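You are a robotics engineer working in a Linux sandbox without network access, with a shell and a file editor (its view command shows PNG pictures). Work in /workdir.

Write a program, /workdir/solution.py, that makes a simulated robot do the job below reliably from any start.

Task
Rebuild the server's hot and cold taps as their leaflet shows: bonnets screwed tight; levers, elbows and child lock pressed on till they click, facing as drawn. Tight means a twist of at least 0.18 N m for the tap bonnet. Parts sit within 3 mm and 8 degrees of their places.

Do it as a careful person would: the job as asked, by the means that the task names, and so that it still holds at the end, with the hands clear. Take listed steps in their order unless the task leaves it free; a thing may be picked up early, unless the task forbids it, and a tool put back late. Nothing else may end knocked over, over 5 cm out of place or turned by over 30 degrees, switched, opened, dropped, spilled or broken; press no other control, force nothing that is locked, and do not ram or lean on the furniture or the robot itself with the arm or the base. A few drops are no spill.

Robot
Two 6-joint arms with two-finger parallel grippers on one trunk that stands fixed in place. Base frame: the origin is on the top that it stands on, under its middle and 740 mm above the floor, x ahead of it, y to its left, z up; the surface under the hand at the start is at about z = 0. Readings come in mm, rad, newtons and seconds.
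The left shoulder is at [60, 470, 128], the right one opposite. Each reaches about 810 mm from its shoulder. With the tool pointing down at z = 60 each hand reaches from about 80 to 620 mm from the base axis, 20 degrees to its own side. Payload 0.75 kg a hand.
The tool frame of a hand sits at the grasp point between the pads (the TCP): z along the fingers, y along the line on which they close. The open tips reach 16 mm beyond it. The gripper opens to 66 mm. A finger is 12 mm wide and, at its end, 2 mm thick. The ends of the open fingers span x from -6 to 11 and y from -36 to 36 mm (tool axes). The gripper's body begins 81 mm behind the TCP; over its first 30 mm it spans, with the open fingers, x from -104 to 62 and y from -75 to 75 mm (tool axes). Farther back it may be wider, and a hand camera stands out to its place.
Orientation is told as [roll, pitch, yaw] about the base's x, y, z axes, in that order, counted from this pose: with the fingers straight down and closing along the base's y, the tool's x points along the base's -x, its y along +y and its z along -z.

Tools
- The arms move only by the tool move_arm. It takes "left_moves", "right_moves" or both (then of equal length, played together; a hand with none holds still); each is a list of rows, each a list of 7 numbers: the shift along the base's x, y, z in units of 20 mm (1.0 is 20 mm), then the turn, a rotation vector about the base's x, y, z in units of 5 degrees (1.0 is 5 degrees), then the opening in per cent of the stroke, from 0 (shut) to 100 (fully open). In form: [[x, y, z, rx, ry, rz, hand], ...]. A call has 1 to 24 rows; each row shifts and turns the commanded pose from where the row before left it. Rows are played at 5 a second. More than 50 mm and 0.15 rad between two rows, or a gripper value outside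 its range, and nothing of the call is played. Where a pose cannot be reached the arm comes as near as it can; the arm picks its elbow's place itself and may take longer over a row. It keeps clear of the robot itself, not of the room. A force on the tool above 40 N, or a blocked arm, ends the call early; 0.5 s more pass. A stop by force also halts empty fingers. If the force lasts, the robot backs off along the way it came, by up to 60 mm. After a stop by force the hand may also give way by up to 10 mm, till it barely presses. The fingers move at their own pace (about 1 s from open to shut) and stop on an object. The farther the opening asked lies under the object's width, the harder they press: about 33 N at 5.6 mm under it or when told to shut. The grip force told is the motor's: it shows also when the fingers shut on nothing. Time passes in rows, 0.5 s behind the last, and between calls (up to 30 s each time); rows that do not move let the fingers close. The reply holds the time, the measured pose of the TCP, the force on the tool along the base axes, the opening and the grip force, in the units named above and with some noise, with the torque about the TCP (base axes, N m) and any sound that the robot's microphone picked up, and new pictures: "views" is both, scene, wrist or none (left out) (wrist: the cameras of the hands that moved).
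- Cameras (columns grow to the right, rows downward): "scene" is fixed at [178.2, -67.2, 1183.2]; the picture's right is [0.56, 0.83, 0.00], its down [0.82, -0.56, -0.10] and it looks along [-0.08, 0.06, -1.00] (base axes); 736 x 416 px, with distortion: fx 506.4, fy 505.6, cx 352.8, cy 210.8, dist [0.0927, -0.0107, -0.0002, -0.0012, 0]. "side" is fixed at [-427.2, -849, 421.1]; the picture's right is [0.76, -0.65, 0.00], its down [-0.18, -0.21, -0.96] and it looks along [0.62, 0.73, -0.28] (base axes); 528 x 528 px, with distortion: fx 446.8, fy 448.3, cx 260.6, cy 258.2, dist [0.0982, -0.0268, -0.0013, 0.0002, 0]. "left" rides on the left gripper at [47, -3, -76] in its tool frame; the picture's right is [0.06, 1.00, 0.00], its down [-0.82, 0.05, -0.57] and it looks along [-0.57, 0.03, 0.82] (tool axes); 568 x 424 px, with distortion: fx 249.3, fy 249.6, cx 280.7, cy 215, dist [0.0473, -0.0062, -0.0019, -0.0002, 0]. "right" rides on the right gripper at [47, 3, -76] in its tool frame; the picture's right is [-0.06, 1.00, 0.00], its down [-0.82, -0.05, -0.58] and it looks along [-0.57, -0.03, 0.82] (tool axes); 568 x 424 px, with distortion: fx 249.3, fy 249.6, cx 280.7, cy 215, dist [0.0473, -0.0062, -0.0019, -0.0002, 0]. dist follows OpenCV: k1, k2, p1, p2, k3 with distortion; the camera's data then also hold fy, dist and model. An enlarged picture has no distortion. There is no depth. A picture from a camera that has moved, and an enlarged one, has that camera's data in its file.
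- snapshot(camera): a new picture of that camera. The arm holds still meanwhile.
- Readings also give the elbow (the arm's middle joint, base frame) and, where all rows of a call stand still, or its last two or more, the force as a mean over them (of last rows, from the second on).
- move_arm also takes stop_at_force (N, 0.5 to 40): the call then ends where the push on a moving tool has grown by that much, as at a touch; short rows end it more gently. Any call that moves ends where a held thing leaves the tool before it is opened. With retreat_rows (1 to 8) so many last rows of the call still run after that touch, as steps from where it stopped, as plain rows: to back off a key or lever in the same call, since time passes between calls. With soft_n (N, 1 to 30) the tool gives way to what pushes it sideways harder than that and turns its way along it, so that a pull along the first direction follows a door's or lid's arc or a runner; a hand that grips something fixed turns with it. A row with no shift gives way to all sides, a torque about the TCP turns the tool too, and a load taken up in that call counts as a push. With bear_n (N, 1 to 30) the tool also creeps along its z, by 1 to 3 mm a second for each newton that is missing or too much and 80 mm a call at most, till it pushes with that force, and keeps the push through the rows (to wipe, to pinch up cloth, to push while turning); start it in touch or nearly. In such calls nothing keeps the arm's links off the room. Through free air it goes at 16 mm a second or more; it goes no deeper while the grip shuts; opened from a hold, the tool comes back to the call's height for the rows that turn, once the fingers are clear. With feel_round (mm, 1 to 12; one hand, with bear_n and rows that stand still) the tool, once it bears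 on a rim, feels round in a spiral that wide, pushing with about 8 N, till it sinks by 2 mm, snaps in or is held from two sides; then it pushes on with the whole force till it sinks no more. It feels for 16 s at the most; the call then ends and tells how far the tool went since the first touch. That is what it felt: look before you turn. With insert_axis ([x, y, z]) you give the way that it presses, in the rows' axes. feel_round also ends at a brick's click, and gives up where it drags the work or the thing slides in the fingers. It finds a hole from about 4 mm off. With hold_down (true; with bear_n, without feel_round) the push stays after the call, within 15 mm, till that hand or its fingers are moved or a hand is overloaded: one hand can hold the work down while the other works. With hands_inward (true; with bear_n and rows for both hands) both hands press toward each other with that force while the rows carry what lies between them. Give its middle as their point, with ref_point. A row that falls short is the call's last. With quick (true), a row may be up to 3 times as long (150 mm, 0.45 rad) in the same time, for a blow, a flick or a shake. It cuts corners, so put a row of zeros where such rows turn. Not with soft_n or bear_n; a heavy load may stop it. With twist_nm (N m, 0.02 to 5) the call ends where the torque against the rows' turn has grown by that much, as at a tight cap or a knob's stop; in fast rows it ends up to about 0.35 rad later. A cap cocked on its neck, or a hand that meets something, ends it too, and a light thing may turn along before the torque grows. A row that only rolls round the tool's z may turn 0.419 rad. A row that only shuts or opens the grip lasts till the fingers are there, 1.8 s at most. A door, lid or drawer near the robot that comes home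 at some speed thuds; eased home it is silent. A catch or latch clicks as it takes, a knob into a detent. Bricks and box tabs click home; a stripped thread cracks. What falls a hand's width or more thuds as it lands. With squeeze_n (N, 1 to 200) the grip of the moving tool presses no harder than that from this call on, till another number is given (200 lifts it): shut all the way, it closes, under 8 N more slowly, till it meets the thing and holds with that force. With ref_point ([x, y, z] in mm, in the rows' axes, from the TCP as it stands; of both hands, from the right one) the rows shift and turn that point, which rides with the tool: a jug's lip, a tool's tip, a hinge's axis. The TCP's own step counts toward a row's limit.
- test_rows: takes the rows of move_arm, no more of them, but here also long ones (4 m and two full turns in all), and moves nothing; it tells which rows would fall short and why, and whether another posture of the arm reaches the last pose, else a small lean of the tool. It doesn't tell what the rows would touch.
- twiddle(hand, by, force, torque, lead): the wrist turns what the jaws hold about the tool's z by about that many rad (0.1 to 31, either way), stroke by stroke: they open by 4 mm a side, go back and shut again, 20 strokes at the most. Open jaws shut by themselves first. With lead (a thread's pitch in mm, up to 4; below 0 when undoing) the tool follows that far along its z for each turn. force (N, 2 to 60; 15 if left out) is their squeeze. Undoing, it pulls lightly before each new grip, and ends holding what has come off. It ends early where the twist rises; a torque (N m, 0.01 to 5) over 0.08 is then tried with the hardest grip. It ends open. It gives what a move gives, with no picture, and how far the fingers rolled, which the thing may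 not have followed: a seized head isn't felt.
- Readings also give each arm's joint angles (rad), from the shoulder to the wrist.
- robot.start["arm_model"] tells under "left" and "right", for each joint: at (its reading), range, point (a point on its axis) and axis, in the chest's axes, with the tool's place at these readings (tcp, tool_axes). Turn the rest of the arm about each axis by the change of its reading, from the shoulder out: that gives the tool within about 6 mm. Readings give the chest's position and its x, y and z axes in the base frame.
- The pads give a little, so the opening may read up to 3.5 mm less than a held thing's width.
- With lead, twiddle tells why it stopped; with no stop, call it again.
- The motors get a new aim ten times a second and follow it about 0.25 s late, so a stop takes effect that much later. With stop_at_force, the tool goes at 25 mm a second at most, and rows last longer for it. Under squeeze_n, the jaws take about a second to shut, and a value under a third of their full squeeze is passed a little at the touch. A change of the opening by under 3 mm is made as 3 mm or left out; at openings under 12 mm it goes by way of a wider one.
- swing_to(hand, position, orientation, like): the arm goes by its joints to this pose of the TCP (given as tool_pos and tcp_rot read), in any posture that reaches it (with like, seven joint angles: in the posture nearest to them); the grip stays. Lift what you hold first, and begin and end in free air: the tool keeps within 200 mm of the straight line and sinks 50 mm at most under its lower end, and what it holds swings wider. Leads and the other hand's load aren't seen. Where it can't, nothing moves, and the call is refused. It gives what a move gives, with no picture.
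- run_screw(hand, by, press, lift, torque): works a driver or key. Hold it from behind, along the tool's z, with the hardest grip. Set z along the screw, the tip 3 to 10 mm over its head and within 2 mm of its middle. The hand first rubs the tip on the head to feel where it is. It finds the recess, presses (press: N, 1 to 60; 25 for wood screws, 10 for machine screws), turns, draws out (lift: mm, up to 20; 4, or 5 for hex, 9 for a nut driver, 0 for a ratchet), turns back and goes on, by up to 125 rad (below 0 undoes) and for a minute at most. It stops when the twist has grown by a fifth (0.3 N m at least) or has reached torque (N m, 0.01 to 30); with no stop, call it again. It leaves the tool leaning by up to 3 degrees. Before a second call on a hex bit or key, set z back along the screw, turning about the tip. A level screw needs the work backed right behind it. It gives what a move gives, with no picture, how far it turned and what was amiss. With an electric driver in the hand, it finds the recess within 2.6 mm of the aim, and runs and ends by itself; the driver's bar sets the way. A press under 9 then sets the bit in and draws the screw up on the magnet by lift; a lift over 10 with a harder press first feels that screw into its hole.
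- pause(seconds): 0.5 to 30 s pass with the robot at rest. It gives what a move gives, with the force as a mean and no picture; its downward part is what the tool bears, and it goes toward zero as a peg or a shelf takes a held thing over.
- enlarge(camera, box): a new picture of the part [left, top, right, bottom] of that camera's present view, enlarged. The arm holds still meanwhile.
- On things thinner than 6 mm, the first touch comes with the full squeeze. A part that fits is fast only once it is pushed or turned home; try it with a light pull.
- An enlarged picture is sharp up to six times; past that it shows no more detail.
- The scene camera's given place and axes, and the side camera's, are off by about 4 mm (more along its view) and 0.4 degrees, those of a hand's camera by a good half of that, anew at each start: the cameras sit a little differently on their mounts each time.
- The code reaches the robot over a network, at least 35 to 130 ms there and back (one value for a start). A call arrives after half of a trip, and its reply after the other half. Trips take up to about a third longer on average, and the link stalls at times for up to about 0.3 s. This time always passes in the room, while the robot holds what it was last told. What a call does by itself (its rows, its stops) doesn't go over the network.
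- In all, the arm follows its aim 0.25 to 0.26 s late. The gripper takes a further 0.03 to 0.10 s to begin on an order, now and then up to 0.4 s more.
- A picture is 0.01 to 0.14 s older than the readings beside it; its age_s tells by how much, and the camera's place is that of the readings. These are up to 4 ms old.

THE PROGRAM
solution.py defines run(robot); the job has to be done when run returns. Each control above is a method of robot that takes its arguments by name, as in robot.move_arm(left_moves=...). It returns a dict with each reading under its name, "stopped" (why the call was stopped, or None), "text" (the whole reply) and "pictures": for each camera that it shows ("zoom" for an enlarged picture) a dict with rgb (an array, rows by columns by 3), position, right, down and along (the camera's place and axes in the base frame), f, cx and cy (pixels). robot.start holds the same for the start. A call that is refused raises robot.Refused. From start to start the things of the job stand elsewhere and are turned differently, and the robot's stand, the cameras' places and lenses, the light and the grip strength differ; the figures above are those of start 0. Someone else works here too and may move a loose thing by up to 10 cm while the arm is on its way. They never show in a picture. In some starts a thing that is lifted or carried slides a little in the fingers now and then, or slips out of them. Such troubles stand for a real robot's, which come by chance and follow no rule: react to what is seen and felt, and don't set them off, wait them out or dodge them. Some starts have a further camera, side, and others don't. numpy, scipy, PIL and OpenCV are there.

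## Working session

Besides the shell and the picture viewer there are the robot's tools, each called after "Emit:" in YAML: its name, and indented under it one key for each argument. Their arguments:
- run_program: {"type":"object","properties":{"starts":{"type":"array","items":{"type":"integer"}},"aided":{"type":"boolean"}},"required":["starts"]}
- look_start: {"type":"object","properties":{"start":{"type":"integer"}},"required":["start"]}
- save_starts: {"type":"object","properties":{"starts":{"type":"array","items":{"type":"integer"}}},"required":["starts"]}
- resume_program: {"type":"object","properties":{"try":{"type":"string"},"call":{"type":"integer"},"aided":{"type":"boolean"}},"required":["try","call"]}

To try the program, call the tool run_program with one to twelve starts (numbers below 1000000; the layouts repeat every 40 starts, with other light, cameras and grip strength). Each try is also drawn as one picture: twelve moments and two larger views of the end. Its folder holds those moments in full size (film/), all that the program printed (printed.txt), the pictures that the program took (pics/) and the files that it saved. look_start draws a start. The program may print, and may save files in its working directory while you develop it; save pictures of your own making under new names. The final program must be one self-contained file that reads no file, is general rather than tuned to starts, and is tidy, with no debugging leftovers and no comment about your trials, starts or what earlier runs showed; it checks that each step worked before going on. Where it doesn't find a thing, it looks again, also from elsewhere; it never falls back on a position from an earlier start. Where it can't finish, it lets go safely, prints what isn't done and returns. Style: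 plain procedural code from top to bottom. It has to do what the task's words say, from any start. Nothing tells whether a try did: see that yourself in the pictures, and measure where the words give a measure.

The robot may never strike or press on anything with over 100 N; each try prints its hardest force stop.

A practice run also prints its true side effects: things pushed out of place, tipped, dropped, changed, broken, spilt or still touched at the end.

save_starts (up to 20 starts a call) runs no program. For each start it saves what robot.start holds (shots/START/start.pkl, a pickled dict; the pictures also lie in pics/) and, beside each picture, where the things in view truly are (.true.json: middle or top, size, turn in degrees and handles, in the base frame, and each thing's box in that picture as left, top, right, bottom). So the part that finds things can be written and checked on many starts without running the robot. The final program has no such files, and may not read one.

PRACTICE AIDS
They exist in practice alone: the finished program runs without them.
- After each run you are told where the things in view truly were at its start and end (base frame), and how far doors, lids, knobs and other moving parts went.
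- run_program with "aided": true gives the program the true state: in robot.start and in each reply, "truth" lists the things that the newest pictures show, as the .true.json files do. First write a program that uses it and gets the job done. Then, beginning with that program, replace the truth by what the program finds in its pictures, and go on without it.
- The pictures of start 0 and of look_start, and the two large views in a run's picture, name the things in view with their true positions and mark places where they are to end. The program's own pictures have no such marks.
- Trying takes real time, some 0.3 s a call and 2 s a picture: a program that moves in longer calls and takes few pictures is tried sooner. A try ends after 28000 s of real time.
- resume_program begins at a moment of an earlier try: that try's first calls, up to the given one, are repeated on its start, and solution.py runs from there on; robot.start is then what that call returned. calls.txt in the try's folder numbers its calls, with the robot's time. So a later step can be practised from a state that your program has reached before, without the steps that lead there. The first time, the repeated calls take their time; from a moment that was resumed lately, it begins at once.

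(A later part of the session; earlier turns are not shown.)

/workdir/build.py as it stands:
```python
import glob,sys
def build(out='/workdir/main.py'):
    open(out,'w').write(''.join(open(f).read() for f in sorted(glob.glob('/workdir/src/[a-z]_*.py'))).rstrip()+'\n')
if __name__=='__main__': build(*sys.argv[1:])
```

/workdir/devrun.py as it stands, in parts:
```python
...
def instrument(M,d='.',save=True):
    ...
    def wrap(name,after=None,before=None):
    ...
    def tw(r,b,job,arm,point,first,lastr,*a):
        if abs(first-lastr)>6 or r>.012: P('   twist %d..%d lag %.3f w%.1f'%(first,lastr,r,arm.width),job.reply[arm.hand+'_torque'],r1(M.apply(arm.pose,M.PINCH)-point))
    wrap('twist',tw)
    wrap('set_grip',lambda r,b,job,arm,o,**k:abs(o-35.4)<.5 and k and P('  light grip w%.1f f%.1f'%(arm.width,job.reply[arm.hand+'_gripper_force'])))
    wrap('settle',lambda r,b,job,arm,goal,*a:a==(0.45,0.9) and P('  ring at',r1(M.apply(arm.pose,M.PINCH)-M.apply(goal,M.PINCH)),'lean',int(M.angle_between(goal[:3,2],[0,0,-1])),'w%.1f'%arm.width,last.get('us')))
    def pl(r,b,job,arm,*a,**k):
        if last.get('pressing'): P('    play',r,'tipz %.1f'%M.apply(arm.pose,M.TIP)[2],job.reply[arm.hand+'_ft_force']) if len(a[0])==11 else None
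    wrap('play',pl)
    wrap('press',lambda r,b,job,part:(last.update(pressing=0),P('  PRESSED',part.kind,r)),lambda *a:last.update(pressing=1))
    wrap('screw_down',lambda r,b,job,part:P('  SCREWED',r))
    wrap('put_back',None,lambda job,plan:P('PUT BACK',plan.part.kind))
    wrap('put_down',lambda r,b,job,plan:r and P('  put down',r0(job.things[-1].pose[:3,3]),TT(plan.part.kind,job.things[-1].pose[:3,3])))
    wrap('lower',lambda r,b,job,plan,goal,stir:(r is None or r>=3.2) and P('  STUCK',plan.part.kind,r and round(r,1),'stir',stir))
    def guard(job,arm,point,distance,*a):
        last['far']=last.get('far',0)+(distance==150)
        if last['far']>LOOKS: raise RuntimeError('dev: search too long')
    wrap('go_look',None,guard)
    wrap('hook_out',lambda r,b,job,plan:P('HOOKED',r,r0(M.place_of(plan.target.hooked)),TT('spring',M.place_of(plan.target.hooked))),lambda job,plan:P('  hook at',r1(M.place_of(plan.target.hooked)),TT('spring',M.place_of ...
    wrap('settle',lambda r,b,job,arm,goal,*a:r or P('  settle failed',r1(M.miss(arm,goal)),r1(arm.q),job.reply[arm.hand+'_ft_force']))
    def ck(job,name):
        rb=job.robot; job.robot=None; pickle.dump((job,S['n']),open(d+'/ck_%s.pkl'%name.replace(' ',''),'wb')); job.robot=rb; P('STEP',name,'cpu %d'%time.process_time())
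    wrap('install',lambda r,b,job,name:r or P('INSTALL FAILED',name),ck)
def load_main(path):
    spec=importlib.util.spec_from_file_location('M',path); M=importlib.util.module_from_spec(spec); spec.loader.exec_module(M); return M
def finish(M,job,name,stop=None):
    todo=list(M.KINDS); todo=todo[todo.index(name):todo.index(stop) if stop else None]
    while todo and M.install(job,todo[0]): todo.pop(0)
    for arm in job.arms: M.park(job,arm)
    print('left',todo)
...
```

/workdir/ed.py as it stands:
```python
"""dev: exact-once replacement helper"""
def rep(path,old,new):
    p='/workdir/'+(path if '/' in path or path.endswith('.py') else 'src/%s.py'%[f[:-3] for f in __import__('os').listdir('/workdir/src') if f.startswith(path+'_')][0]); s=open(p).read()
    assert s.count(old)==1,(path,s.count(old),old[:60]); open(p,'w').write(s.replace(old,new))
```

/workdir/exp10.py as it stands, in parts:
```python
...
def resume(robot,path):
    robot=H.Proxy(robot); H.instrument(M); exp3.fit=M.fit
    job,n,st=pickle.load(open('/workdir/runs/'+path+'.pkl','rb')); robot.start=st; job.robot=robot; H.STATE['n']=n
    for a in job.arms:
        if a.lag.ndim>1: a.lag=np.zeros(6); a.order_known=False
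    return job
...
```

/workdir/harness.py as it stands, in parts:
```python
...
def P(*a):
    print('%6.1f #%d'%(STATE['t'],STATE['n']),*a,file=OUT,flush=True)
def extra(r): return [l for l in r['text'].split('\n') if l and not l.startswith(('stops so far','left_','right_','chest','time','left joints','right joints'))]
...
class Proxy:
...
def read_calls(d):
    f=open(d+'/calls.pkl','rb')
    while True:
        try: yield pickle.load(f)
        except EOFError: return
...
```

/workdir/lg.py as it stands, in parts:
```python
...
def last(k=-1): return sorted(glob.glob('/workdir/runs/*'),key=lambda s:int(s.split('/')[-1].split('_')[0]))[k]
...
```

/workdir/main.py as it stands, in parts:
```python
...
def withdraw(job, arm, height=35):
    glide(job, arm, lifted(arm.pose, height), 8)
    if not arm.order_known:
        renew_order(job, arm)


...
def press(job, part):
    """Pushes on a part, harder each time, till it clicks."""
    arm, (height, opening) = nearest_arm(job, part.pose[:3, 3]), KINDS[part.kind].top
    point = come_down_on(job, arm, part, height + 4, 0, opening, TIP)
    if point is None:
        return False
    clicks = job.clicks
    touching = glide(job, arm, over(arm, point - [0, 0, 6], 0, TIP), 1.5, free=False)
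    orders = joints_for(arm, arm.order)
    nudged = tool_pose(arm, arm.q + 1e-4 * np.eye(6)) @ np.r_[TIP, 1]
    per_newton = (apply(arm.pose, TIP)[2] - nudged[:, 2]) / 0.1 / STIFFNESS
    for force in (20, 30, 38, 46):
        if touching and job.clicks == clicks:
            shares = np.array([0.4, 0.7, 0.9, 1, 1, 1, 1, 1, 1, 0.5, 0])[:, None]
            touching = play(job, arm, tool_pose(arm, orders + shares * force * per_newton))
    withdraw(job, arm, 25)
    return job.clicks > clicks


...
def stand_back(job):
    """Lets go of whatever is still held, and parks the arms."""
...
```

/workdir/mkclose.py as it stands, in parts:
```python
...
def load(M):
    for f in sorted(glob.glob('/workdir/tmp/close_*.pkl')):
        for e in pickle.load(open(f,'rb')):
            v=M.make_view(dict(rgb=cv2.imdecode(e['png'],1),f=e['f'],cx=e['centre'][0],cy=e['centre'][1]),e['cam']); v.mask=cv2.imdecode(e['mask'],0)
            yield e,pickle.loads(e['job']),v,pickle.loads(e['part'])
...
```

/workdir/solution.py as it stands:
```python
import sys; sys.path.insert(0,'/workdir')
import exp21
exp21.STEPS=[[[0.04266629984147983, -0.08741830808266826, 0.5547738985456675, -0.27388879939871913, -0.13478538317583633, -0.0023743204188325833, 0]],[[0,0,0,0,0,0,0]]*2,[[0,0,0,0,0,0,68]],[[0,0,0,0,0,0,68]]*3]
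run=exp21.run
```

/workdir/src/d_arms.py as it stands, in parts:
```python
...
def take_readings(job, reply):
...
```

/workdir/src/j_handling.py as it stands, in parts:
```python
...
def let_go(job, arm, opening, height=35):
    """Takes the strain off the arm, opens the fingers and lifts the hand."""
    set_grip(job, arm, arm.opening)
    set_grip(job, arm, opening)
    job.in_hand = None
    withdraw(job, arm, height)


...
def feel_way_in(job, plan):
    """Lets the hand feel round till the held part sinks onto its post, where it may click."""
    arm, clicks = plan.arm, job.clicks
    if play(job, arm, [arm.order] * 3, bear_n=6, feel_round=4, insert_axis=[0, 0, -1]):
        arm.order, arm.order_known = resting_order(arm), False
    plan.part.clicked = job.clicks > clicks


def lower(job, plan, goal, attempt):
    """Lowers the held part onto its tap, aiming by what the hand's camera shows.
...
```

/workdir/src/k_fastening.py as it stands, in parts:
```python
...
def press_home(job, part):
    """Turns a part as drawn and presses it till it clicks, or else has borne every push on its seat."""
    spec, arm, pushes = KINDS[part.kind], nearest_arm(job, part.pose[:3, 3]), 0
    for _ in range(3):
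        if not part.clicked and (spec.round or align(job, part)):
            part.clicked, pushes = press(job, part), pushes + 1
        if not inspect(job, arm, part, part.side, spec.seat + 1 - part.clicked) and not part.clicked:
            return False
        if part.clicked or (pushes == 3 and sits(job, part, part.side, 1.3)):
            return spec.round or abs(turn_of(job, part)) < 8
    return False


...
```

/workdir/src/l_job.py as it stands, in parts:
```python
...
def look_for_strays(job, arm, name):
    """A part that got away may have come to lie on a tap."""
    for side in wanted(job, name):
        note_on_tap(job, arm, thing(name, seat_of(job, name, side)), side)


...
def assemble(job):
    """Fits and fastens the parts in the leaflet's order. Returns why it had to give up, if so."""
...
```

```bash
cd /workdir && cat src/h_planning.py src/e_room.py; cat sol.sh lo.sh mkat.py harness.py
```

```text
# ---------------------------------------------------------------------------------- planning

ROOM_FOR_FINGERS = 9.0
RELAY_COST = 3.0


def seat_of(job, name, side, height=None, turn=0):
    """The pose of a fitted part, or of one held over its place."""
    spec = KINDS[name]
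    height = spec.seat if height is None else height
    return job.unit @ frame((spec.x, side * TAP_Y, height), (0, 0, turn))


def nearest_arm(job, point):
    return min(job.arms, key=lambda arm: norm(point - arm.shoulder))


def cheapest(plans):
    return min(plans, key=lambda plan: plan.cost, default=Record(cost=np.inf))


def imagined(job, things):
    return Record(**{**vars(job), "things": things})


def posture_costs(job, arm, poses, starts, width, without=(), load=()):
    """How awkward it is to come down to some tool poses; infinite where it can't be done."""
    low, high = joints_for(arm, poses), joints_for(arm, starts)
    costs = np.full(len(poses), np.inf)
    ok = in_range(arm, low) & in_range(arm, high) & (high[:, 2] > 0.42)
    if ok.any():
        low, high = low[ok], high[ok]
        room = clearance(job, arm, np.vstack(np.linspace(low, high, 4)), width, without, load)
        room = room.reshape(4, -1)
        lean = angle_between(poses[ok, :3, 2], [0, 0, -1])
        cost = ((lean / 35) ** 2 + (low[:, 5] / 2.2) ** 2 + (low[:, 3] / 1.0) ** 2
                + (np.maximum(0.8 - high[:, 2], 0) / 0.3) ** 2 + np.maximum(low[:, 4] - 1.95, 0) * 3
                + (np.maximum(low[:, 2] - 2.5, 0) / 0.2) ** 2 * (0.5 + lean / 20)
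                + 1.5 * np.exp(-room[:3].min(0).clip(-2) / 3) + 1.5 * np.exp(-room[3].clip(0) / 6)
                + 3 * np.maximum(-room.min(0), 0))
        costs[ok] = np.where(room.min(0) > -1.5, cost, np.inf)
    for failed, penalty in job.failed_grips:
        apart = six_of(inv(failed) @ poses)
        costs += penalty * ((norm(apart[:, :3], axis=1) < 12) & (norm(apart[:, 3:], axis=1) < 0.4))
    return costs


def hover_height(part, grip):
    """How far over a grip the hand stops to look: clear of any part that may stand there."""
    top = heights_of(SHAPES[part.kind], part.pose)[1]
    return max(top + 25, 62) - apply(part.pose @ grip, PINCH)[2]


def ways_to_pick(job, arm, part, slants=(0,)):
    """The grips that an arm can take on a part, as tool poses in its frame, the cheapest first."""
    ways, leans = [], np.arange(-180, 180, 7.5)
    from_above = pose_of(FINGERS_DOWN, 0) @ frame(-PINCH)
    leaning = np.array([frame(degrees=(0, lean, 0)) for lean in leans])
    for rank, way in enumerate(KINDS[part.kind].holds):
        options = []
        for start in way.frames:
            for slant in slants if abs((part.pose @ start)[2, 1]) < 0.2 else ():
                grips = start @ leaning @ frame(degrees=(slant, 0, 0)) @ from_above
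                options += [Record(grip=grip, width=way.width, sort=(rank, lean, slant))
                            for grip, lean in zip(grips, leans) if (part.pose @ grip)[2, 2] < -0.55]
        if options:
            poses = part.pose @ np.array([option.grip for option in options])
            costs = posture_costs(job, arm, poses, lifted(poses, hover_height(part, options[0].grip)),
                                  way.width + ROOM_FOR_FINGERS, [part])
            for option, cost in zip(options, costs):
                option.cost = cost + way.cost + abs(option.sort[2]) / 5
            ways += [option for option in options if option.cost < np.inf]
    return sorted(ways, key=lambda way: way.cost)


def with_sight(job, costs, cameras, point, radius):
    """Adds to the cheaper costs for what the unit or the robot's body hides round a point."""
    screens, around = placed(UNIT, job.unit) + robot_body(job), round_about(point, radius)[[0, 1, 3, 4]]
    seeing = np.full(len(costs), np.inf)
    for i in np.argsort(costs):
        if costs[i] < seeing.min():
            seeing[i] = costs[i] + 1.5 * hidden_by(screens, around, cameras[i, :3, 3]).sum()
    return seeing


def target_of(poses, above, extra, lean=65, side=None, yielding=(), hooked=None):
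    """Poses to which a part may be brought, those from which it comes, and their extra costs.
    lean: the most that the tool may lean; side: the tap; yielding: things that may be brushed;
    hooked: the spring into which a stem is put."""
    return Record(poses=poses, above=above, extra=np.array(extra), lean=lean, side=side,
                  yielding=list(yielding), hooked=hooked)


def goal_costs(job, arm, part, grip, width, target, more_lean=0):
    grip = grip @ KINDS[part.kind].cant
    poses = target.poses @ grip
    if target.hooked:
        load = covering_balls(placed(SHAPES[part.kind], inv(grip)), 0.5)
        costs = posture_costs(job, arm, poses, target.above @ grip, width, [part, target.hooked], load)
        costs = with_sight(job, costs + target.extra, poses @ arm.mount, place_of(target.hooked), 5)
    else:
        costs = posture_costs(job, arm, poses, target.above @ grip, width + KINDS[part.kind].opens,
                              [part] + target.yielding) + target.extra
    lean = angle_between(poses[:, :3, 2], [0, 0, -1])
    return np.where(lean < target.lean + more_lean, costs, np.inf)


def plan_move(job, arm, part, ways, target, *further):
    """The best of some grips with which the arm can bring a part to a target, and further ones."""
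    best, tried = Record(cost=np.inf), set()
    for way in ways:
        if way.cost + target.extra.min() >= best.cost:
            break
        if not (KINDS[part.kind].round and way.sort in tried):
            tried.add(way.sort)
            cost = way.cost + sum(goal_costs(job, arm, part, way.grip, way.width, each).min()
                                  for each in (target, *further))
            best = cheapest([best, Record(cost=cost, arm=arm, part=part, way=way, target=target,
                                          held=None)])
    return best


def tap_target(job, name, side):
    """The poses in which a part may be let go on its tap; a wrong heading costs extra."""
    spec, turns = KINDS[name], np.arange(-180, 180, 15)
    poses = np.array([seat_of(job, name, side, spec.let_go, turn) for turn in turns])
    return target_of(poses, lifted(poses, spec.clear + 14 - spec.let_go),
                     np.where(spec.round | (turns == 0), 0, 1.5 + np.abs(turns) / 90), spec.lean, side,
                     [part for part in job.things if name == "ring" and part.side == side])


def plan_fitting(job, part, side):
    target = tap_target(job, part.kind, side)
    return cheapest(plan_move(job, arm, part, ways_to_pick(job, arm, part), target)
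                    for arm in job.arms)


def free_spots(job, part, side):
    """A few places on the top, well apart, where a part for some tap can be put down."""
    spots = np.array([(x, y, 0.0) for x in range(0, 460, 20) for y in range(-340, 341, 20)])
    room = np.min([distance_to(piece, spots + [0, 0, height]) for height in (5, 100)
                   for piece, _ in obstacles(job, [part])], 0) - footprint(part.kind) / 2
    far = [norm((spots - nearest_arm(job, place).shoulder)[:, :2], axis=1)
           for place in (place_of(part), seat_of(job, part.kind, side)[:3, 3])]
    costs = np.maximum(np.abs(np.array(far) - 380) - 90, 0).sum(0) + 3 * np.maximum(70 - room, 0)
    chosen = []
    for i in np.argsort(costs):
        if room[i] > 25 and len(chosen) < 4 and all(norm(spots[i] - s) > 90 for s in chosen):
            chosen.append(spots[i])
    return chosen


def onward_cost(job, part, side):
    """What it takes to go on from a pose: to fit the part, or else to stand it upright first."""
    halfway = [way.cost + RELAY_COST + 4 for arm in job.arms for way in ways_to_pick(job, arm, part)
               if way.grip[2, 2] < -0.62 and part.pose[2, 2] < 0.5]
    return min([plan_fitting(job, part, side).cost, 20] + halfway)


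def plan_relay(job, part, side):
    """Where to put a part down so that it can be fitted, or stood upright, more easily."""
    name, best, spots = part.kind, Record(cost=np.inf), free_spots(job, part, side)
    ways = [ways_to_pick(job, arm, part) for arm in job.arms]
    if not any(ways):
        ways = [ways_to_pick(job, arm, part, (-20, -10, 10, 20)) for arm in job.arms]
    others = imagined(job, [other for other in job.things if other is not part])
    lying = [rest for rest in KINDS[name].rests if abs(resting(name, rest)[2, 2]) < 0.2]
    lying.sort(key=lambda rest: -(resting(name, rest)[2] @ part.pose[2]))
    choices = [(UPRIGHT, spots, 16)] + [(rest, [spot], 22 if i else 16)
                                        for i, spot in enumerate(spots) for rest in lying]
    for rest, places, good_enough in choices if spots and any(ways) else ():
        poses, extra = [], []
        if best.cost < good_enough:
            continue
        for spot in places:
            for turn in range(0, 360, 30):
                poses.append(frame(spot, (0, 0, turn)) @ resting(name, rest))
                if turn == 0 or not (rest == UPRIGHT and KINDS[name].round):
                    onward = onward_cost(others, thing(name, poses[-1]), side)
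                extra.append(RELAY_COST + onward)
        target = target_of(np.array(poses), lifted(np.array(poses), 40), extra)
        best = cheapest([best] + [plan_move(job, arm, part, own, target)
                                  for arm, own in zip(job.arms, ways)])
    return best


def shut_in(job, spring):
    """Whether a spring stands under a tap, or so near the unit that the fingers hardly get at it."""
    if spring.pose[2, 2] < 0.9:
        return False
    way_up = place_of(spring) + np.outer(np.arange(10, 70, 5), [0, 0, 1])
    stems = [thing("stem", seat_of(job, "stem", side), doubt=0.5) for side in (HOT, COLD)]
    ways = [way for arm in job.arms for way in ways_to_pick(imagined(job, stems), arm, spring)]
    return cheapest(ways).cost > 5 or any(distance_to(piece, way_up).min() < 7.5
                                          for piece in solid(placed(UNIT, job.unit)))


def plan_hooking(job, spring):
    """How to put a stem's end into a spring, at a slant where there is no room above it."""
    poses, extra = [], []
    for tilt, way in [(0, 0)] + [(t, w) for t in (12, 24, 34) for w in np.radians(range(0, 360, 30))]:
        slanted = frame(spring.pose[:3, 3] + [0, 0, 12], tilt * np.array([np.cos(way), np.sin(way), 0]))
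        poses += [slanted @ frame((0, 0, tilt / 10 - 6), (0, 0, turn)) for turn in range(0, 360, 30)]
        extra += [tilt / 15] * 12
    target = target_of(np.array(poses), np.array(poses) @ frame((0, 0, 75)), extra, hooked=spring)
    onward = tap_target(job, "stem", wanted(job, "stem")[0])
    return cheapest(
        plan_move(job, arm, stem, [way for way in ways_to_pick(job, arm, stem) if way.sort[0] == 1
                                   and abs(way.sort[1]) < 31], target, onward)
        for stem in likeliest(job, "stem") for arm in job.arms)


def likeliest(job, name):
    return sorted(loose(job, name), key=lambda part: -part.quality)[:len(wanted(job, name))]


def choose_plan(job, name):
    """The next move for the parts of one kind: which of them goes to which tap, and how."""
    sides = wanted(job, name)
    for spring in likeliest(job, "spring") if name == "stem" else ():
        plan = plan_hooking(job, spring) if shut_in(job, spring) else cheapest([])
        if plan.cost < np.inf:
            return plan
    pairings = [[(part, side, plan_fitting(job, part, side))
                 for part, side in zip(likeliest(job, name), order)]
                for order in (sides, sides[::-1])[:len(sides)]]
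    pairing = min(pairings, key=lambda pairs: sum(min(plan.cost, 12) for _, _, plan in pairs))
    for part, side, plan in sorted(pairing, key=lambda pair: pair[2].cost):
        if plan.cost > RELAY_COST + 1:
            plan = cheapest([plan, plan_relay(job, part, side)])
        if plan.cost < np.inf:
            return plan
    return None

# ---------------------------------------------------------------------------- keeping clear

def robot_body(job):
    pieces = [turned([(0, 48), (62, 48)]), turned([(62, 38), (105, 38)]),
              turned([(0, 22), (700, 22)], at=frame((0, 0, 95), (0, -20, 0)))]
    for arm in job.arms:
        foot = frame(arm.shoulder * [1, 1, 0])
        pieces += placed([turned([(0, 103), (22, 103)]), turned([(22, 68), (165, 68)]),
                          box((60, 60, 28), frame((-125, 0, 28)))], foot)
    return pieces


def obstacles(job, without=()):
    """Pieces that the arms keep clear of, each with its margin."""
    found = [(piece, 8.0) for piece in robot_body(job)]
    if job.unit is not None:
        found += [(piece, 0.5) for piece in placed(UNIT, job.unit) if piece.form != "drawn"]
    for thing in job.things:
        if not any(thing is other for other in without):
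            found += [(piece, thing.doubt) for piece in placed(SHAPES[thing.kind], thing.pose)]
    return found


def clearance(job, arm, q, width, without=(), load=()):
    """The least room round hand, forearm and load, less the margins, for rows of joint angles."""
    poses, elbow, wrist = arm_links(arm, q)
    balls = np.vstack([hand_balls(width)] + list(load))
    centres = np.einsum("nij,mj->nmi", poses[:, :3, :3], balls[:, :3]) + poses[:, None, :3, 3]
    share = np.linspace(0.15, 1, 6)[:, None]
    centres = np.concatenate([centres, wrist[:, None] + (elbow - wrist)[:, None] * share], 1)
    radii = np.r_[balls[:, 3] + balls[:, 4], np.full(6, 48.0)]
    room = (centres[..., 2] - radii).min(1) - 0.5
    room = np.minimum(np.minimum(room, 10 * room), 30.0)
    low, high = centres.min(0), centres.max(0)
    for piece, margin in obstacles(job, without):
        middle = apply(piece.at, piece.middle)
        near = norm(np.clip(middle, low, high) - middle, axis=1) < norm(piece.half) + radii + 20
        if near.any():
            gaps = distance_to(piece, centres[:, near]) - radii[near] - margin
            room = np.minimum(room, gaps.min(1))
    return room


def joint_line(arm, a, b, step=40.0, angle=0.125):
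    """Rows that lead from one set of joint angles to another."""
    poses = tool_pose(arm, np.linspace(a, b, 9))
    length = norm(np.diff(poses[:, :3, 3], axis=0), axis=1).max() * 8
    turn = norm(six_of(inv(poses[:-1]) @ poses[1:])[:, 3:], axis=1).max() * 8
    return np.linspace(a, b, int(max(length / step, turn / angle)) + 2)[1:]


def raised(arm, q, height):
    """A posture with the tool over its present place, or drawn back, at least at some height."""
    pose = tool_pose(arm, q)
    if pose[2, 3] >= height:
        return q
    inward = unit((arm.shoulder - pose[:3, 3]) * [1, 1, 0])
    for back in np.arange(0, 200, 5.0):
        higher = joints_for(arm, frame(inward * back + [0, 0, height - pose[2, 3]]) @ pose)
        if higher[2] > min(q[2] - 0.05, 0.5):
            break
    return np.clip(higher, LOWEST + arm.offsets, HIGHEST + arm.offsets)


def drawn_in(arm, yaw):
    """The posture in which an arm waits, high and near its shoulder."""
    return np.array([yaw, -0.42, 1.8, 0, 1.76, 0])


def travel(job, arm, goal, opening=None, load=()):
    """Goes to some joint angles over whatever stands in the way, and arrives moving down."""
    width = arm.width if opening is None else opening
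    renew_order(job, arm)
    ends = clearance(job, arm, np.array([arm.q, goal]), width, (), load)
    lowest = max(arm.pose[2, 3], tool_pose(arm, goal)[2, 3]) + 15
    best = None
    for height, inward in [(lowest, 0), (110, 0), (150, 0), (190, 0), (250, 0), (330, 0),
                           (190, 1), (330, 1)]:
        corners = [raised(arm, q, max(height, lowest)) for q in (arm.q, goal)]
        if inward:
            corners[1:1] = [drawn_in(arm, arm.q[0]), drawn_in(arm, goal[0])]
        corners = [arm.q] + corners + [goal]
        legs = [joint_line(arm, a, b, 12.0) for a, b in zip(corners, corners[1:])]
        rooms = [clearance(job, arm, leg, width, (), load).min() for leg in legs]
        spare = min(rooms[0] - min(ends[0] - 2, 0), rooms[-1] - min(ends[1] - 2, 0),
                    min(rooms[1:-1]) - 14)
        if best is None or spare > best[0]:
            best = spare, corners
        if spare >= 0:
            break
    corners = best[1]
    path = [joint_line(arm, a, b) for a, b in zip(corners[:-2], corners[1:-1])
            if np.abs(a - b).max() > 1e-3]
    arm.opening = arm.opening if opening is None else opening
    return follow(job, arm, np.vstack(path + [joint_line(arm, corners[-2], goal, 20.0)]))


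def park(job, arm):
    goal = drawn_in(arm, 0.3 * arm.side)
    if np.abs(arm.q - goal).max() > 0.1:
        travel(job, arm, goal)


def take_turn(job, arm):
    """Only one arm works at a time."""
    for other in job.arms:
        if other is not arm:
            park(job, other)

#!/bin/bash
printf "import sys; sys.path.insert(0,'/workdir')\nimport devrun\ndef run(robot): devrun.run(robot,$1,$2)\n" > /workdir/solution.py
#!/bin/bash
# compact log view: lo.sh RUN [from] [to]
sed -e 's/^ *//' -e 's/, /,/g' -e 's/\.0\([],]\)/\1/g' -e 's/<move_arm> {} //' runs/$1/out.txt | awk -v a=${2:-0} -v b=${3:-99999} '{n=substr($2,2)+0; if(n>=a&&n<=b){$1="";print}}' | cut -c2-${W:-190}
"""dev: replay a run offline; store the job as it is before the calls after N1,N2..., and all hand views"""
import sys,pickle,harness as H,devrun
run,Ns=sys.argv[1],sorted(map(int,sys.argv[2:])); d='/workdir/runs/'+run; M=devrun.load_main(d+'/main_used.py')
rb=H.Replay(d,open('/dev/null','w')); H.STATE['n']=0; box={}; tr=M.take_readings; hv=M.hand_view
def t(job,r): box['job']=job; return tr(job,r)
M.take_readings=t
def dump(name,*more):
    job=box['job']; r=job.robot; job.robot=None; pickle.dump((job,H.STATE['n'],*more),open(d+'/%s_%d.pkl'%(name,H.STATE['n']),'wb')); job.robot=r
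def h(job,arm,*a):
    v=hv(job,arm,*a)
    if H.STATE['n'] in Ns: dump('view',v,arm.hand)
    return v
M.hand_view=h
class R:
    start=rb.start; Refused=rb.Refused
    def __getattr__(s,name):
        if H.STATE['n'] in Ns: dump('at')
        if H.STATE['n']>=Ns[-1]: print('done',run); sys.exit()
        return getattr(rb,name)
M.run(R())
"""dev only: logging proxy + monkeypatches"""
import sys,os,pickle,time,traceback,json
os.environ.setdefault('OMP_NUM_THREADS','1'); os.environ.setdefault('OPENBLAS_NUM_THREADS','1')
import numpy as np, cv2
cv2.setNumThreads(1)
np.set_printoptions(precision=2,suppress=True,linewidth=220)
OUT=None; STATE=dict(n=0,k=0,t=0,truth=None,dir='.')
def P(*a):
    print('%6.1f #%d'%(STATE['t'],STATE['n']),*a,file=OUT,flush=True)
def extra(r): return [l for l in r['text'].split('\n') if l and not l.startswith(('stops so far','left_','right_','chest','time','left joints','right joints'))]
def strip(r):
    e=dict(r); e['pictures']={c:{k:v for k,v in p.items() if k!='rgb'} for c,p in r.get('pictures',{}).items()}; return e
class Proxy:
    def __init__(s,robot):
        global OUT
        s._r=robot; s.start=robot.start; s.Refused=robot.Refused; OUT=open('out.txt','w'); s._f=open('calls.pkl','wb')
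        STATE['truth']=robot.start.get('truth'); pickle.dump(('start',{},robot.start),s._f)
    def __getattr__(s,name):
        def call(**kw):
            STATE['n']+=1
            try: r=getattr(s._r,name)(**kw)
            except s.Refused as e:
                P('REFUSED',name,e); pickle.dump((name,kw,str(e)),s._f); s._f.flush(); STATE['n']-=0; raise
            e=strip(r)
            for c,p in r.get('pictures',{}).items(): e['pictures'][c]['png']=cv2.imencode('.png',p['rgb'],[cv2.IMWRITE_PNG_COMPRESSION,1])[1].tobytes()
            pickle.dump((name,kw,e),s._f); s._f.flush()
            STATE['t']=r.get('time',STATE['t'])
            if r.get('truth'): STATE['truth']=r['truth']
            if name not in('enlarge','snapshot'):
                x=extra(r)
                if x or r.get('stopped'): P('  <%s>'%name,{k:v for k,v in kw.items() if 'moves' not in k and k not in('like','position','orientation')},' | '.join(x).replace('; the commanded pose is now the measured one',' [cmd=meas]').replace('(the readings are from after the stop)',''))
            return r
        return call
def read_calls(d):
    f=open(d+'/calls.pkl','rb')
    while True:
        try: yield pickle.load(f)
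        except EOFError: return
def unpng(r):
    for p in r.get('pictures',{}).values():
        if 'png' in p: p['rgb']=cv2.imdecode(np.frombuffer(p['png'],np.uint8),1)
    return r
class Diverged(BaseException): pass
class Replay:
    class Refused(Exception): pass
    def __init__(s,d,out=sys.stdout):
        global OUT
        OUT=out; s._it=read_calls(d); s.start=next(s._it)[2]; STATE['truth']=s.start.get('truth')
    def __getattr__(s,name):
        def call(**kw):
            STATE['n']+=1
            try: n,k,r=next(s._it)
            except StopIteration: raise Diverged('end')
            if n!=name: raise Diverged(f"call {STATE['n']}: {name} vs logged {n}")
            if isinstance(r,str): raise s.Refused(r)
            STATE['t']=r.get('time',STATE['t'])
            if r.get('truth'): STATE['truth']=r['truth']
            return unpng(r)
        return call
def draw(M,view,shape,pose,screens=(),col=(0,255,0),im=None,step=1.5):
    if im is None:
        im=np.ascontiguousarray(view.rgb[:,:,::-1]); m=cv2.morphologyEx(view.mask,cv2.MORPH_GRADIENT,np.ones((2,2),np.uint8)); im[m>0]=(255,120,0)
    pts,_=M.outline(view,shape,pose,step,screens)
    for x,y in M.pixels(view,M.apply(pose,pts)): cv2.circle(im,(int(x*8),int(y*8)),6,col,-1,cv2.LINE_AA,3)
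    return im
def instrument(M,save=True):
    fit=M.fit; os.makedirs(STATE['dir']+'/fits',exist_ok=True)
    def fit2(view,shape,pose,about,spread,*a,**k):
        f=fit(view,shape,pose,about,spread,*a,**k)
        name=next((n for n,s in M.SHAPES.items() if len(s)==len(shape) and s[0].half is shape[0].__dict__.get('half')),'unit' if shape is M.UNIT else 'other')
        if STATE.get('quiet'): return f
        d=M.six_of(np.linalg.inv(about)@f.pose@np.linalg.inv(pose)@about); STATE['k']+=1
        P('  fit%d'%STATE['k'],name,'q%.2f'%f.quality,'n',f.count,'d',d[:3].round(1),np.degrees(d[3:]).round(1),'at',f.pose[:3,3].round(1))
        if save: cv2.imwrite(STATE['dir']+'/fits/%03d.jpg'%STATE['k'],draw(M,view,shape,f.pose,k.get('screens',())),[cv2.IMWRITE_JPEG_QUALITY,88])
        return f
    M.fit=fit2
def truth(name,near=None):
    t=[t for t in STATE['truth'] or [] if name in t['name']]
    if near is not None: t.sort(key=lambda t:np.linalg.norm(np.array(t['centre'])-near))
    return t
```

```bash
cd /workdir && cat > tmp/e.py <<'EOF'
from ed import rep
rep('a','from types import SimpleNamespace as Record\n','from collections import Counter\nfrom itertools import product\nfrom types import SimpleNamespace as Record\n')
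EOF
./py tmp/e.py && python build.py; ls runs | tail -30; cat > tmp/f.py <<'EOF'
import harness as H,glob,collections,re
c=collections.Counter()
for d in sorted(glob.glob('/workdir/runs/04[78]*')):
    try:
        for n,kw,r in H.read_calls(d):
            if 'feel_round' in kw and not isinstance(r,str):
                c[(str(r['stopped'])[:40],re.sub(r'-?[\d.]+','N',' | '.join(H.extra(r))))]+=1
    except Exception as e: print(d,e)
for k,v in c.items(): print(v,k)
EOF
./py tmp/f.py
```

```text
043_start1013
043_start1015
043_start1016
043_start1017
043_start1018
043_start1019
043_start1020
043_start1022
043_start1026
043_start1039
044_start1021
044_start1023
045_start1024
045_start1025
045_start1027
045_start1028
045_start1029
045_start1030
045_start1031
045_start1032
045_start1033
045_start1034
045_start1035
045_start1036
046_start1009
046_start1028
046_start1030
046_start1033
047_start1036
048_start1036
/workdir/runs/047_start1036 [Errno 2] No such file or directory: '/workdir/runs/047_start1036/calls.pkl'
/workdir/runs/048_start1036 [Errno 2] No such file or directory: '/workdir/runs/048_start1036/calls.pkl'
```

```bash
cd /workdir && ls runs/047_start1036 runs/048_start1036; cat exp21.py | head -70; grep -h -i "feel\|felt" runs/047_start1036/*.txt runs/048_start1036/*.txt | cut -c1-400 | head -20
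```

```text
runs/047_start1036:
calls.txt
film
film.png
pics
printed.txt
solution.py

runs/048_start1036:
calls.txt
film
film.png
pics
printed.txt
solution.py
import sys; sys.path.insert(0,'/workdir')
import numpy as np, harness as H
def show(r,tag):
    print(tag,np.round(r['left_tool_pos'],1).tolist(),r['left_width'],r['left_ft_force'],[(t['name'][-6:],[int(x) for x in t['centre']],t['tilt']) for t in r.get('truth') or [] if t['name'][-4:] in('nnet','stem') and (t['centre'][1]>40 or t['centre'][2]<50)],H.extra(r))
def run(robot):
    show(robot.start,'start')
    for rows in STEPS:
        r=robot.move_arm(left_moves=rows,views='wrist'); show(r,rows[-1])
```

```bash
cd /workdir && grep -l feel_round runs/*/calls.txt | head; for f in $(grep -l feel_round runs/*/calls.txt); do d=$(dirname $f); ls $d; done 2>/dev/null | head -40; grep -l feel_round exp*.py
```

```text
exp20.py
```

```bash
cd /workdir && cat > tmp/f.py <<'EOF'
import harness as H,glob,collections,re
c=collections.Counter()
for d in sorted(glob.glob('/workdir/runs/046*')):
    try:
        for n,kw,r in H.read_calls(d):
            if 'feel_round' in kw and not isinstance(r,str):
                c[(str(r['stopped'])[:40],re.sub(r'-?[\d.]+','N',' | '.join(H.extra(r))))]+=1
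    except Exception as e: print(d,e)
for k,v in c.items(): print(v,k)
EOF
./py tmp/f.py; grep -n "feel_round" -B8 -A14 exp20.py
```

```text
2 ('stopped in row 3 (right hand): it sank a', 'the right tool went since the first touch: [N, N, N] | heard: snap | stopped in row N (right hand): it sank and bears again, or is held from two sides; the commanded pose is now the measured one')
30 ('stopped in row 3 (right hand): it sank a', 'the right tool went since the first touch: [N, N, N] | stopped in row N (right hand): it sank and bears again, or is held from two sides; the commanded pose is now the measured one')
9 ('None', 'the right tool went since the first touch: [N, N, N]')
4 ('stopped in row 3 (left hand): it sank an', 'the left tool went since the first touch: [N, N, N] | stopped in row N (left hand): it sank and bears again, or is held from two sides; the commanded pose is now the measured one')
2 ('stopped in row 3 (left hand): it sank an', 'the left tool went since the first touch: [N, N, N] | heard: snap | stopped in row N (left hand): it sank and bears again, or is held from two sides; the commanded pose is now the measured one')
2 ('None', 'the left tool went since the first touch: [N, N, N]')
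24-            if v is None: return False
25-            plan.view=v; start=off@aim(spec.mouth+1.5); lean=M.angle_between(start[:3,2],[0,0,-1])
26-            if lean>25: break
27-            M.glide(job,arm,start,3); M.settle(job,arm,start,.5,1.5); end=M.lifted(start,spec.let_go-spec.mouth-1.5)
28-            e0=M.apply(arm.pose,M.PINCH)-M.apply(start,M.PINCH); t0=H.STATE['t']
29-            if s=='A': M.stir_down(job,arm,start,end,.6)
30-            if s=='Z': zig(job,arm,start,end,out,1.0)
31-            if s=='F':
32:                rep=robot.move_arm(**{arm.hand+'_moves':[[0,0,0,0,0,0,0]]*3},bear_n=8,feel_round=4,insert_axis=[0,0,-1]); M.take_readings(job,rep)
33-                P('TEXT',rep['stopped']); arm.order,arm.order_known=M.resting_order(arm),False
34-                if 'now the measured one' in rep['text']: arm.order=M.read_pose(rep,arm.hand)
35-            e=M.apply(arm.pose,M.PINCH)-M.apply(end,M.PINCH)
36-            P('TRIAL',s,r,t,r1([e0@out,e0@side,e0[2]]),r1([e@out,e@side,e[2]]),'q3 %.2f lean %d w%.1f dt%.1f'%(arm.q[2],lean,arm.width,H.STATE['t']-t0),job.reply[arm.hand+'_ft_force'],H.truth('elbow',point)[0]['foot_top_z'],H.truth('elbow',point)[0]['tilt'])
37-            M.glide(job,arm,M.lifted(start,8),4); M.renew_order(job,arm)
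38-        return insert(job,plan)
39-    M.insert=trials
40-    for n in list(M.KINDS):
41-        if n!='elbow': M.KINDS[n].sides=[]
42-    M.fasten=lambda job,part:True
43-    try: M.run(robot)
44-    except Exception: P(traceback.format_exc()); print('error')
```

```bash
cd /workdir && cat > tmp/e.py <<'EOF'
from ed import rep
rep('k','''    """Pushes on a part, harder each time, till it clicks."""''','''    """Pushes on a part, harder each time, till it clicks. Tells whether the fingers got onto it."""''')
rep('k','''    withdraw(job, arm, 25)
    return job.clicks > clicks
''','''    part.clicked = job.clicks > clicks
    withdraw(job, arm, 25)
    return True
''')
rep('k','''            part.clicked, pushes = press(job, part), pushes + 1
''','''            pushes += press(job, part)
''')
s=open('/workdir/devrun.py').read()
s=s.replace("P('  PRESSED',part.kind,r))","P('  PRESSED',part.kind,r,'clicked',part.clicked))")
s=s.replace("""lambda r,b,job,plan,goal,stir:(r is None or r>=3.2) and P('  STUCK',plan.part.kind,r and round(r,1),'stir',stir))""","""lambda r,b,job,plan,goal,attempt:(r is None or r>=3.2) and P('  STUCK',plan.part.kind,r and round(r,1),'attempt',attempt))
    wrap('feel_way_in',lambda r,b,job,plan:P('  FELT',plan.part.kind,'clicked',plan.part.clicked,'w%.1f'%plan.arm.width))
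    wrap('fasten',lambda r,b,job,part:r or P('FASTEN FAILED',part.kind,part.side))
    wrap('assemble',lambda r,b,job:P('ASSEMBLED',r))
    wrap('look_for_strays',None,lambda job,arm,name:P('STRAYS',name))""")
s=s.replace("""    wrap('install',lambda r,b,job,name:r or P('INSTALL FAILED',name),ck)
""","""    ktd=M.kinds_to_do
    def kinds(job):
        t=ktd(job)
        if t and t[0]!=last.get('step'): last['step']=t[0]; ck(job,t[0])
        return [] if t and t[0]==H.STATE.get('stop') else t
    M.kinds_to_do=kinds
""")
a=s.index('def finish'); 
s=s[:a]+'''def upgrade(M,job,name):
    order=list(M.KINDS)
    for t in job.things:
        if not hasattr(t,'fast'): t.fast=t.side is not None and order.index(t.kind)<order.index(name); t.clicked=False
def run(robot,resume=None,stop=None):
    shutil.copy('/workdir/main.py','main_used.py'); M=load_main('main_used.py')
    robot=H.Proxy(robot); instrument(M); H.STATE['stop']=stop
    try:
        if resume:
            f='at_%d'%resume[2] if len(resume)==3 else 'ck_'+resume[1].replace(' ','')
            job,n=pickle.load(open('/workdir/runs/%s/%s.pkl'%(resume[0],f),'rb')); job.robot=robot; H.STATE['n']=n; upgrade(M,job,resume[1])
            if os.path.exists('/workdir/hook.py'): exec(open('/workdir/hook.py').read(),dict(M=M,job=job,P=P,np=np))
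            print(M.assemble(job)); M.stand_back(job)
        else: M.run(robot)
    except Exception:
        e=traceback.format_exc(); P('DEV ABORT' if 'dev: ' in e[-60:] else e); print(e[-40:] if 'dev: ' in e[-60:] else e[-400:])
    P('END cpu %d'%time.process_time())
'''
open('/workdir/devrun.py','w').write(s)
EOF
./py tmp/e.py && python build.py; ls hook.py; cat an.py; W=170 ./lo.sh 045_start1025 205 300
```

```text
"""dev: anomalies of a batch"""
import sys,glob,re
for d in sorted(glob.glob('runs/%s*'%sys.argv[1]),key=lambda d:int(d.split('start')[1])):
    L=open(d+'/out.txt').read().split('\n'); out=[]; step=''; n={}
    for l in L:
        l=re.sub(r'\.0([\],])',r'\1',l.strip().replace(', ',',')); t=l.split(None,1)[-1] if l else ''
        t=re.sub(' +',' ',t).replace('<move_arm> {} ','')
        m=re.search(r'STEP (.*) cpu',t)
        if m: step=m.group(1)
        bad=re.search(r'FAILED|NOT HELD|False|stopped|PUT BACK|thud|crack|REFUSED|failed|reach|Error|ABORT|HOOK|logerr|missing \[\'',t) and 'play' not in t
        m=re.search(r'INSPECT (.*?) -?1 True q(\S+).* tilt(\d+) turn(-?\d+)',t)
        if m and (int(m.group(3))>7 or float(m.group(2))<.55 or (abs(int(m.group(4)))>3 and re.search('lever|elbow',m.group(1)))): bad=1
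        m=re.search(r'held q(\S+) w\S+ d \[(.*?)\] \[(.*?)\]',t)
        if m and (float(m.group(1))<.5 or max(abs(float(x)) for x in m.group(2).split(','))>2.5 or max(abs(float(x)) for x in m.group(3).split(','))>4): bad=1
        if 'SEARCHED [' in t: bad=1
        if 'snap' in t: bad=0
        if bad:
            k=(step,re.sub(r'[-\d.]+','',t)[:25]); n[k]=n.get(k,0)+1
            if n[k]<=2: out.append('  '+step[:6]+' '+re.sub(r'us q\S+ \S+ ','',t).replace('out of reach,approached as far as the arm can','OOR')[:int(sys.argv[2]) if len(sys.argv)>2 else 140])
    print(d[5:],L[-2].strip()); print('\n'.join(out))
#207 held q0.80 w12.9 d [0.8,0.1,-0.8] [-1,1,0] pic45
#209 held q0.82 w12.9 d [0.2,0,-0.2] [0,0,0] pic46
#211 held q0.76 w12.9 d [0.1,-0,-0.3] [0,0,0] pic47
#214 lowered True us q0.76 [-0.1,-0.2,-0.5] from [-0.3,-0.1,-0.3] to [-0.3,0.7,-0.2] dF [1,-3,8] w12.9 lean 1
#218 INSPECT spring -1 True q0.76 col0.79 [-0.6,0.4,1.3] tilt0 turn0 us q0.81 [0.2,-0.2,-0.7] pic48 TRUE [292,-8] z[73,89] yaw17 tilt0
#218 STEP ring cpu 93
#221 closer ring[385,-264,20] q0.83 -> ['ring[288,358,20] q0.83','ring[384,-266,21] q0.97n'] pic49
#221 == ring[384,-266,21] q0.97n side -1 right cost 3.5 1.1 sort [0,0,0] q [0.6,0.3,1.9,-0,1,0.1]
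#223 look True q0.75 col0.98 d [-0.3,0.4,-0.3] pic50
#225 look True q0.69 col0.99 d [-0.1,-0.1,-0.2] pic51
#227 grip w4.9 f6.4 miss [1,1]
#230 held q0.80 w4.5 d [0.1,0,0] [0,0,0] pic52
#231 stopped in row 14 (right hand): the held thing left the tool [cmd=meas]
#232 NOT HELD q0.29 w0.0 d [-0,-0,0] [0,0,0] pic53 TRUE [295,-8] z[62,96] yaw-64 tilt36
#232 PUT BACK ring
#235 MOVE FAILED
#237 closer ring[384,-266,20] q1.00 -> ['ring[288,358,20] q0.83'] pic54
#240 closer ring[288,358,20] q0.83 -> ['ring[286,361,21] q0.89n'] pic55
#240 == ring[286,361,21] q0.89n side -1 left cost 3.4 1.0 sort [0,0,0] q [-0.4,-0.1,2.4,0,0.8,0.1]
#242 look True q0.75 col0.98 d [-0.5,0.4,-0.3] pic56
#244 look True q0.70 col1.00 d [0,-0.2,-0.1] pic57
#251 grip w4.2 f28.2 miss [2,0.9]
#254 held q0.80 w4.5 d [-1.6,0.1,0.3] [1,0,-1] pic58
#256 held q0.65 w4.5 d [-0.1,-0,0.5] [0,0,0] pic59
#258 held q0.61 w4.5 d [0,0.1,-0.1] [0,0,0] pic60
#260 held q0.53 w4.5 d [-0,-0,-0] [0,0,0] pic61
#268 ring at [-0.1,-0,0] lean 4 w4.9 us q0.74 [0.5,-0.3,-0.3]
#274 INSPECT ring -1 False q0.89 col0.33 [0.1,-0.5,16.1] tilt6 turn-30 us q0.75 [-0.5,-0.8,-0.4] pic62 TRUE [295,-8] z[62,96] yaw-65 tilt36
#280 INSPECT ring 1 False q1.00 col0.00 [-0,0,-0] tilt0 turn0 us q0.82 [-0.2,0.9,0.2] pic63 TRUE [295,-8] z[62,96] yaw-65 tilt36
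#284 INSPECT ring -1 False q1.00 col0.86 [-0,0,0] tilt0 turn0 us q0.70 [-0,0.6,0.2] pic64 TRUE [295,-8] z[62,96] yaw-65 tilt36ls: cannot access 'hook.py': No such file or directory
```

```bash
cd /workdir && python - <<'EOF'
s=open('/workdir/devrun.py').read()
s=s.replace("    order=list(M.KINDS)\n","    order=list(M.KINDS); job.in_hand=None\n")
open('/workdir/devrun.py','w').write(s)
EOF
cat > hook.py <<'EOF'
arm=job.arms[1]
M.take_readings(job,job.robot.start)
job.dropped.add('ring'); M.let_go(job,arm,14); M.look_for_strays(job,arm,'ring')
EOF
./sol.sh "('045_start1025','ring',232)" "'bonnet'"; sed -n 228,236p runs/045_start1025/calls.txt | cut -c1-150
```

```text
228 390.3 s move_arm
229 391.7 s move_arm
230 391.8 s enlarge
231 396.5 s move_arm
232 396.6 s enlarge
233 397.6 s move_arm
234 399.2 s move_arm
235 400.0 s swing_to
236 404.0 s move_arm
```

Emit:
resume_program:
  try: "runs/045_start1025"
  call: 232
  aided: true

```text
start 1025: the program ran to its end; ended at 492 s after 67 calls; force stops 0; side effects: none; picture: runs/049_start1025/film.png
truly, at the start (base frame, mm): valve cup middle [74.0, 159.0, 10.0], turned -91.0 degrees; valve stem middle [388.0, 183.0, 26.0], turned -140.0 degrees; valve spring middle [169.0, 234.0, 8.0], turned 22.0 degrees; sealing ring middle [289.0, 359.0, 21.0], turned -96.0 degrees; valve cup middle [385.0, -372.0, 10.0], turned -46.0 degrees; valve stem middle [219.0, -231.0, 26.0], turned -17.0 degrees; valve spring middle [109.0, 103.0, 8.0], turned 138.0 degrees; sealing ring middle [387.0, -267.0, 21.0], turned -117.0 degrees; tap bonnet middle [440.0, 191.0, 12.0], turned -129.0 degrees; red tap lever middle [205.0, -82.0, 13.0], turned -15.0 degrees; inlet elbow middle [144.0, 154.0, 8.0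], turned -66.0 degrees; tap bonnet middle [236.0, -279.0, 12.0], turned -98.0 degrees; blue tap lever middle [171.0, 358.0, 10.0], turned -6.0 degrees; inlet elbow middle [208.0, 132.0, 8.0], turned 104.0 degrees; child lock button middle [450.0, -55.0, 7.0], turned -3.0 degrees; tap parts block middle [409.0, -224.0, 10.0], turned -117.0 degrees
truly, at the end (base frame, mm): valve cup middle [292.0, 88.0, 60.0], turned -57.0 degrees; valve stem middle [292.0, 89.0, 82.0], turned -155.0 degrees; valve spring middle [291.0, -8.0, 81.0], turned 12.0 degrees; sealing ring middle [292.0, 89.0, 69.0], turned -106.0 degrees; valve cup middle [292.0, -8.0, 60.0], turned -10.0 degrees; valve stem middle [291.0, -8.0, 82.0], turned -18.0 degrees; valve spring middle [292.0, 89.0, 81.0], turned 170.0 degrees; sealing ring middle [292.0, -9.0, 69.0], turned -60.0 degrees; tap bonnet middle [440.0, 191.0, 12.0], turned -129.0 degrees; red tap lever middle [205.0, -82.0, 13.0], turned -15.0 degrees; inlet elbow middle [144.0, 154.0, 8.0], turned -66.0 degrees; tap bonnet middle [236.0, -279.0, 12.0], turned -98.0 degrees; blue tap lever middle [171.0, 358.0, 10.0], turned -6.0 degrees; inlet elbow middle [208.0, 132.0, 8.0], turned 104.0 degrees; child lock button middle [450.0, -55.0, 7.0], turned -3.0 degrees; tap parts block middle [284.0, 311.0, 10.0], turned -96.0 degrees
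None
```

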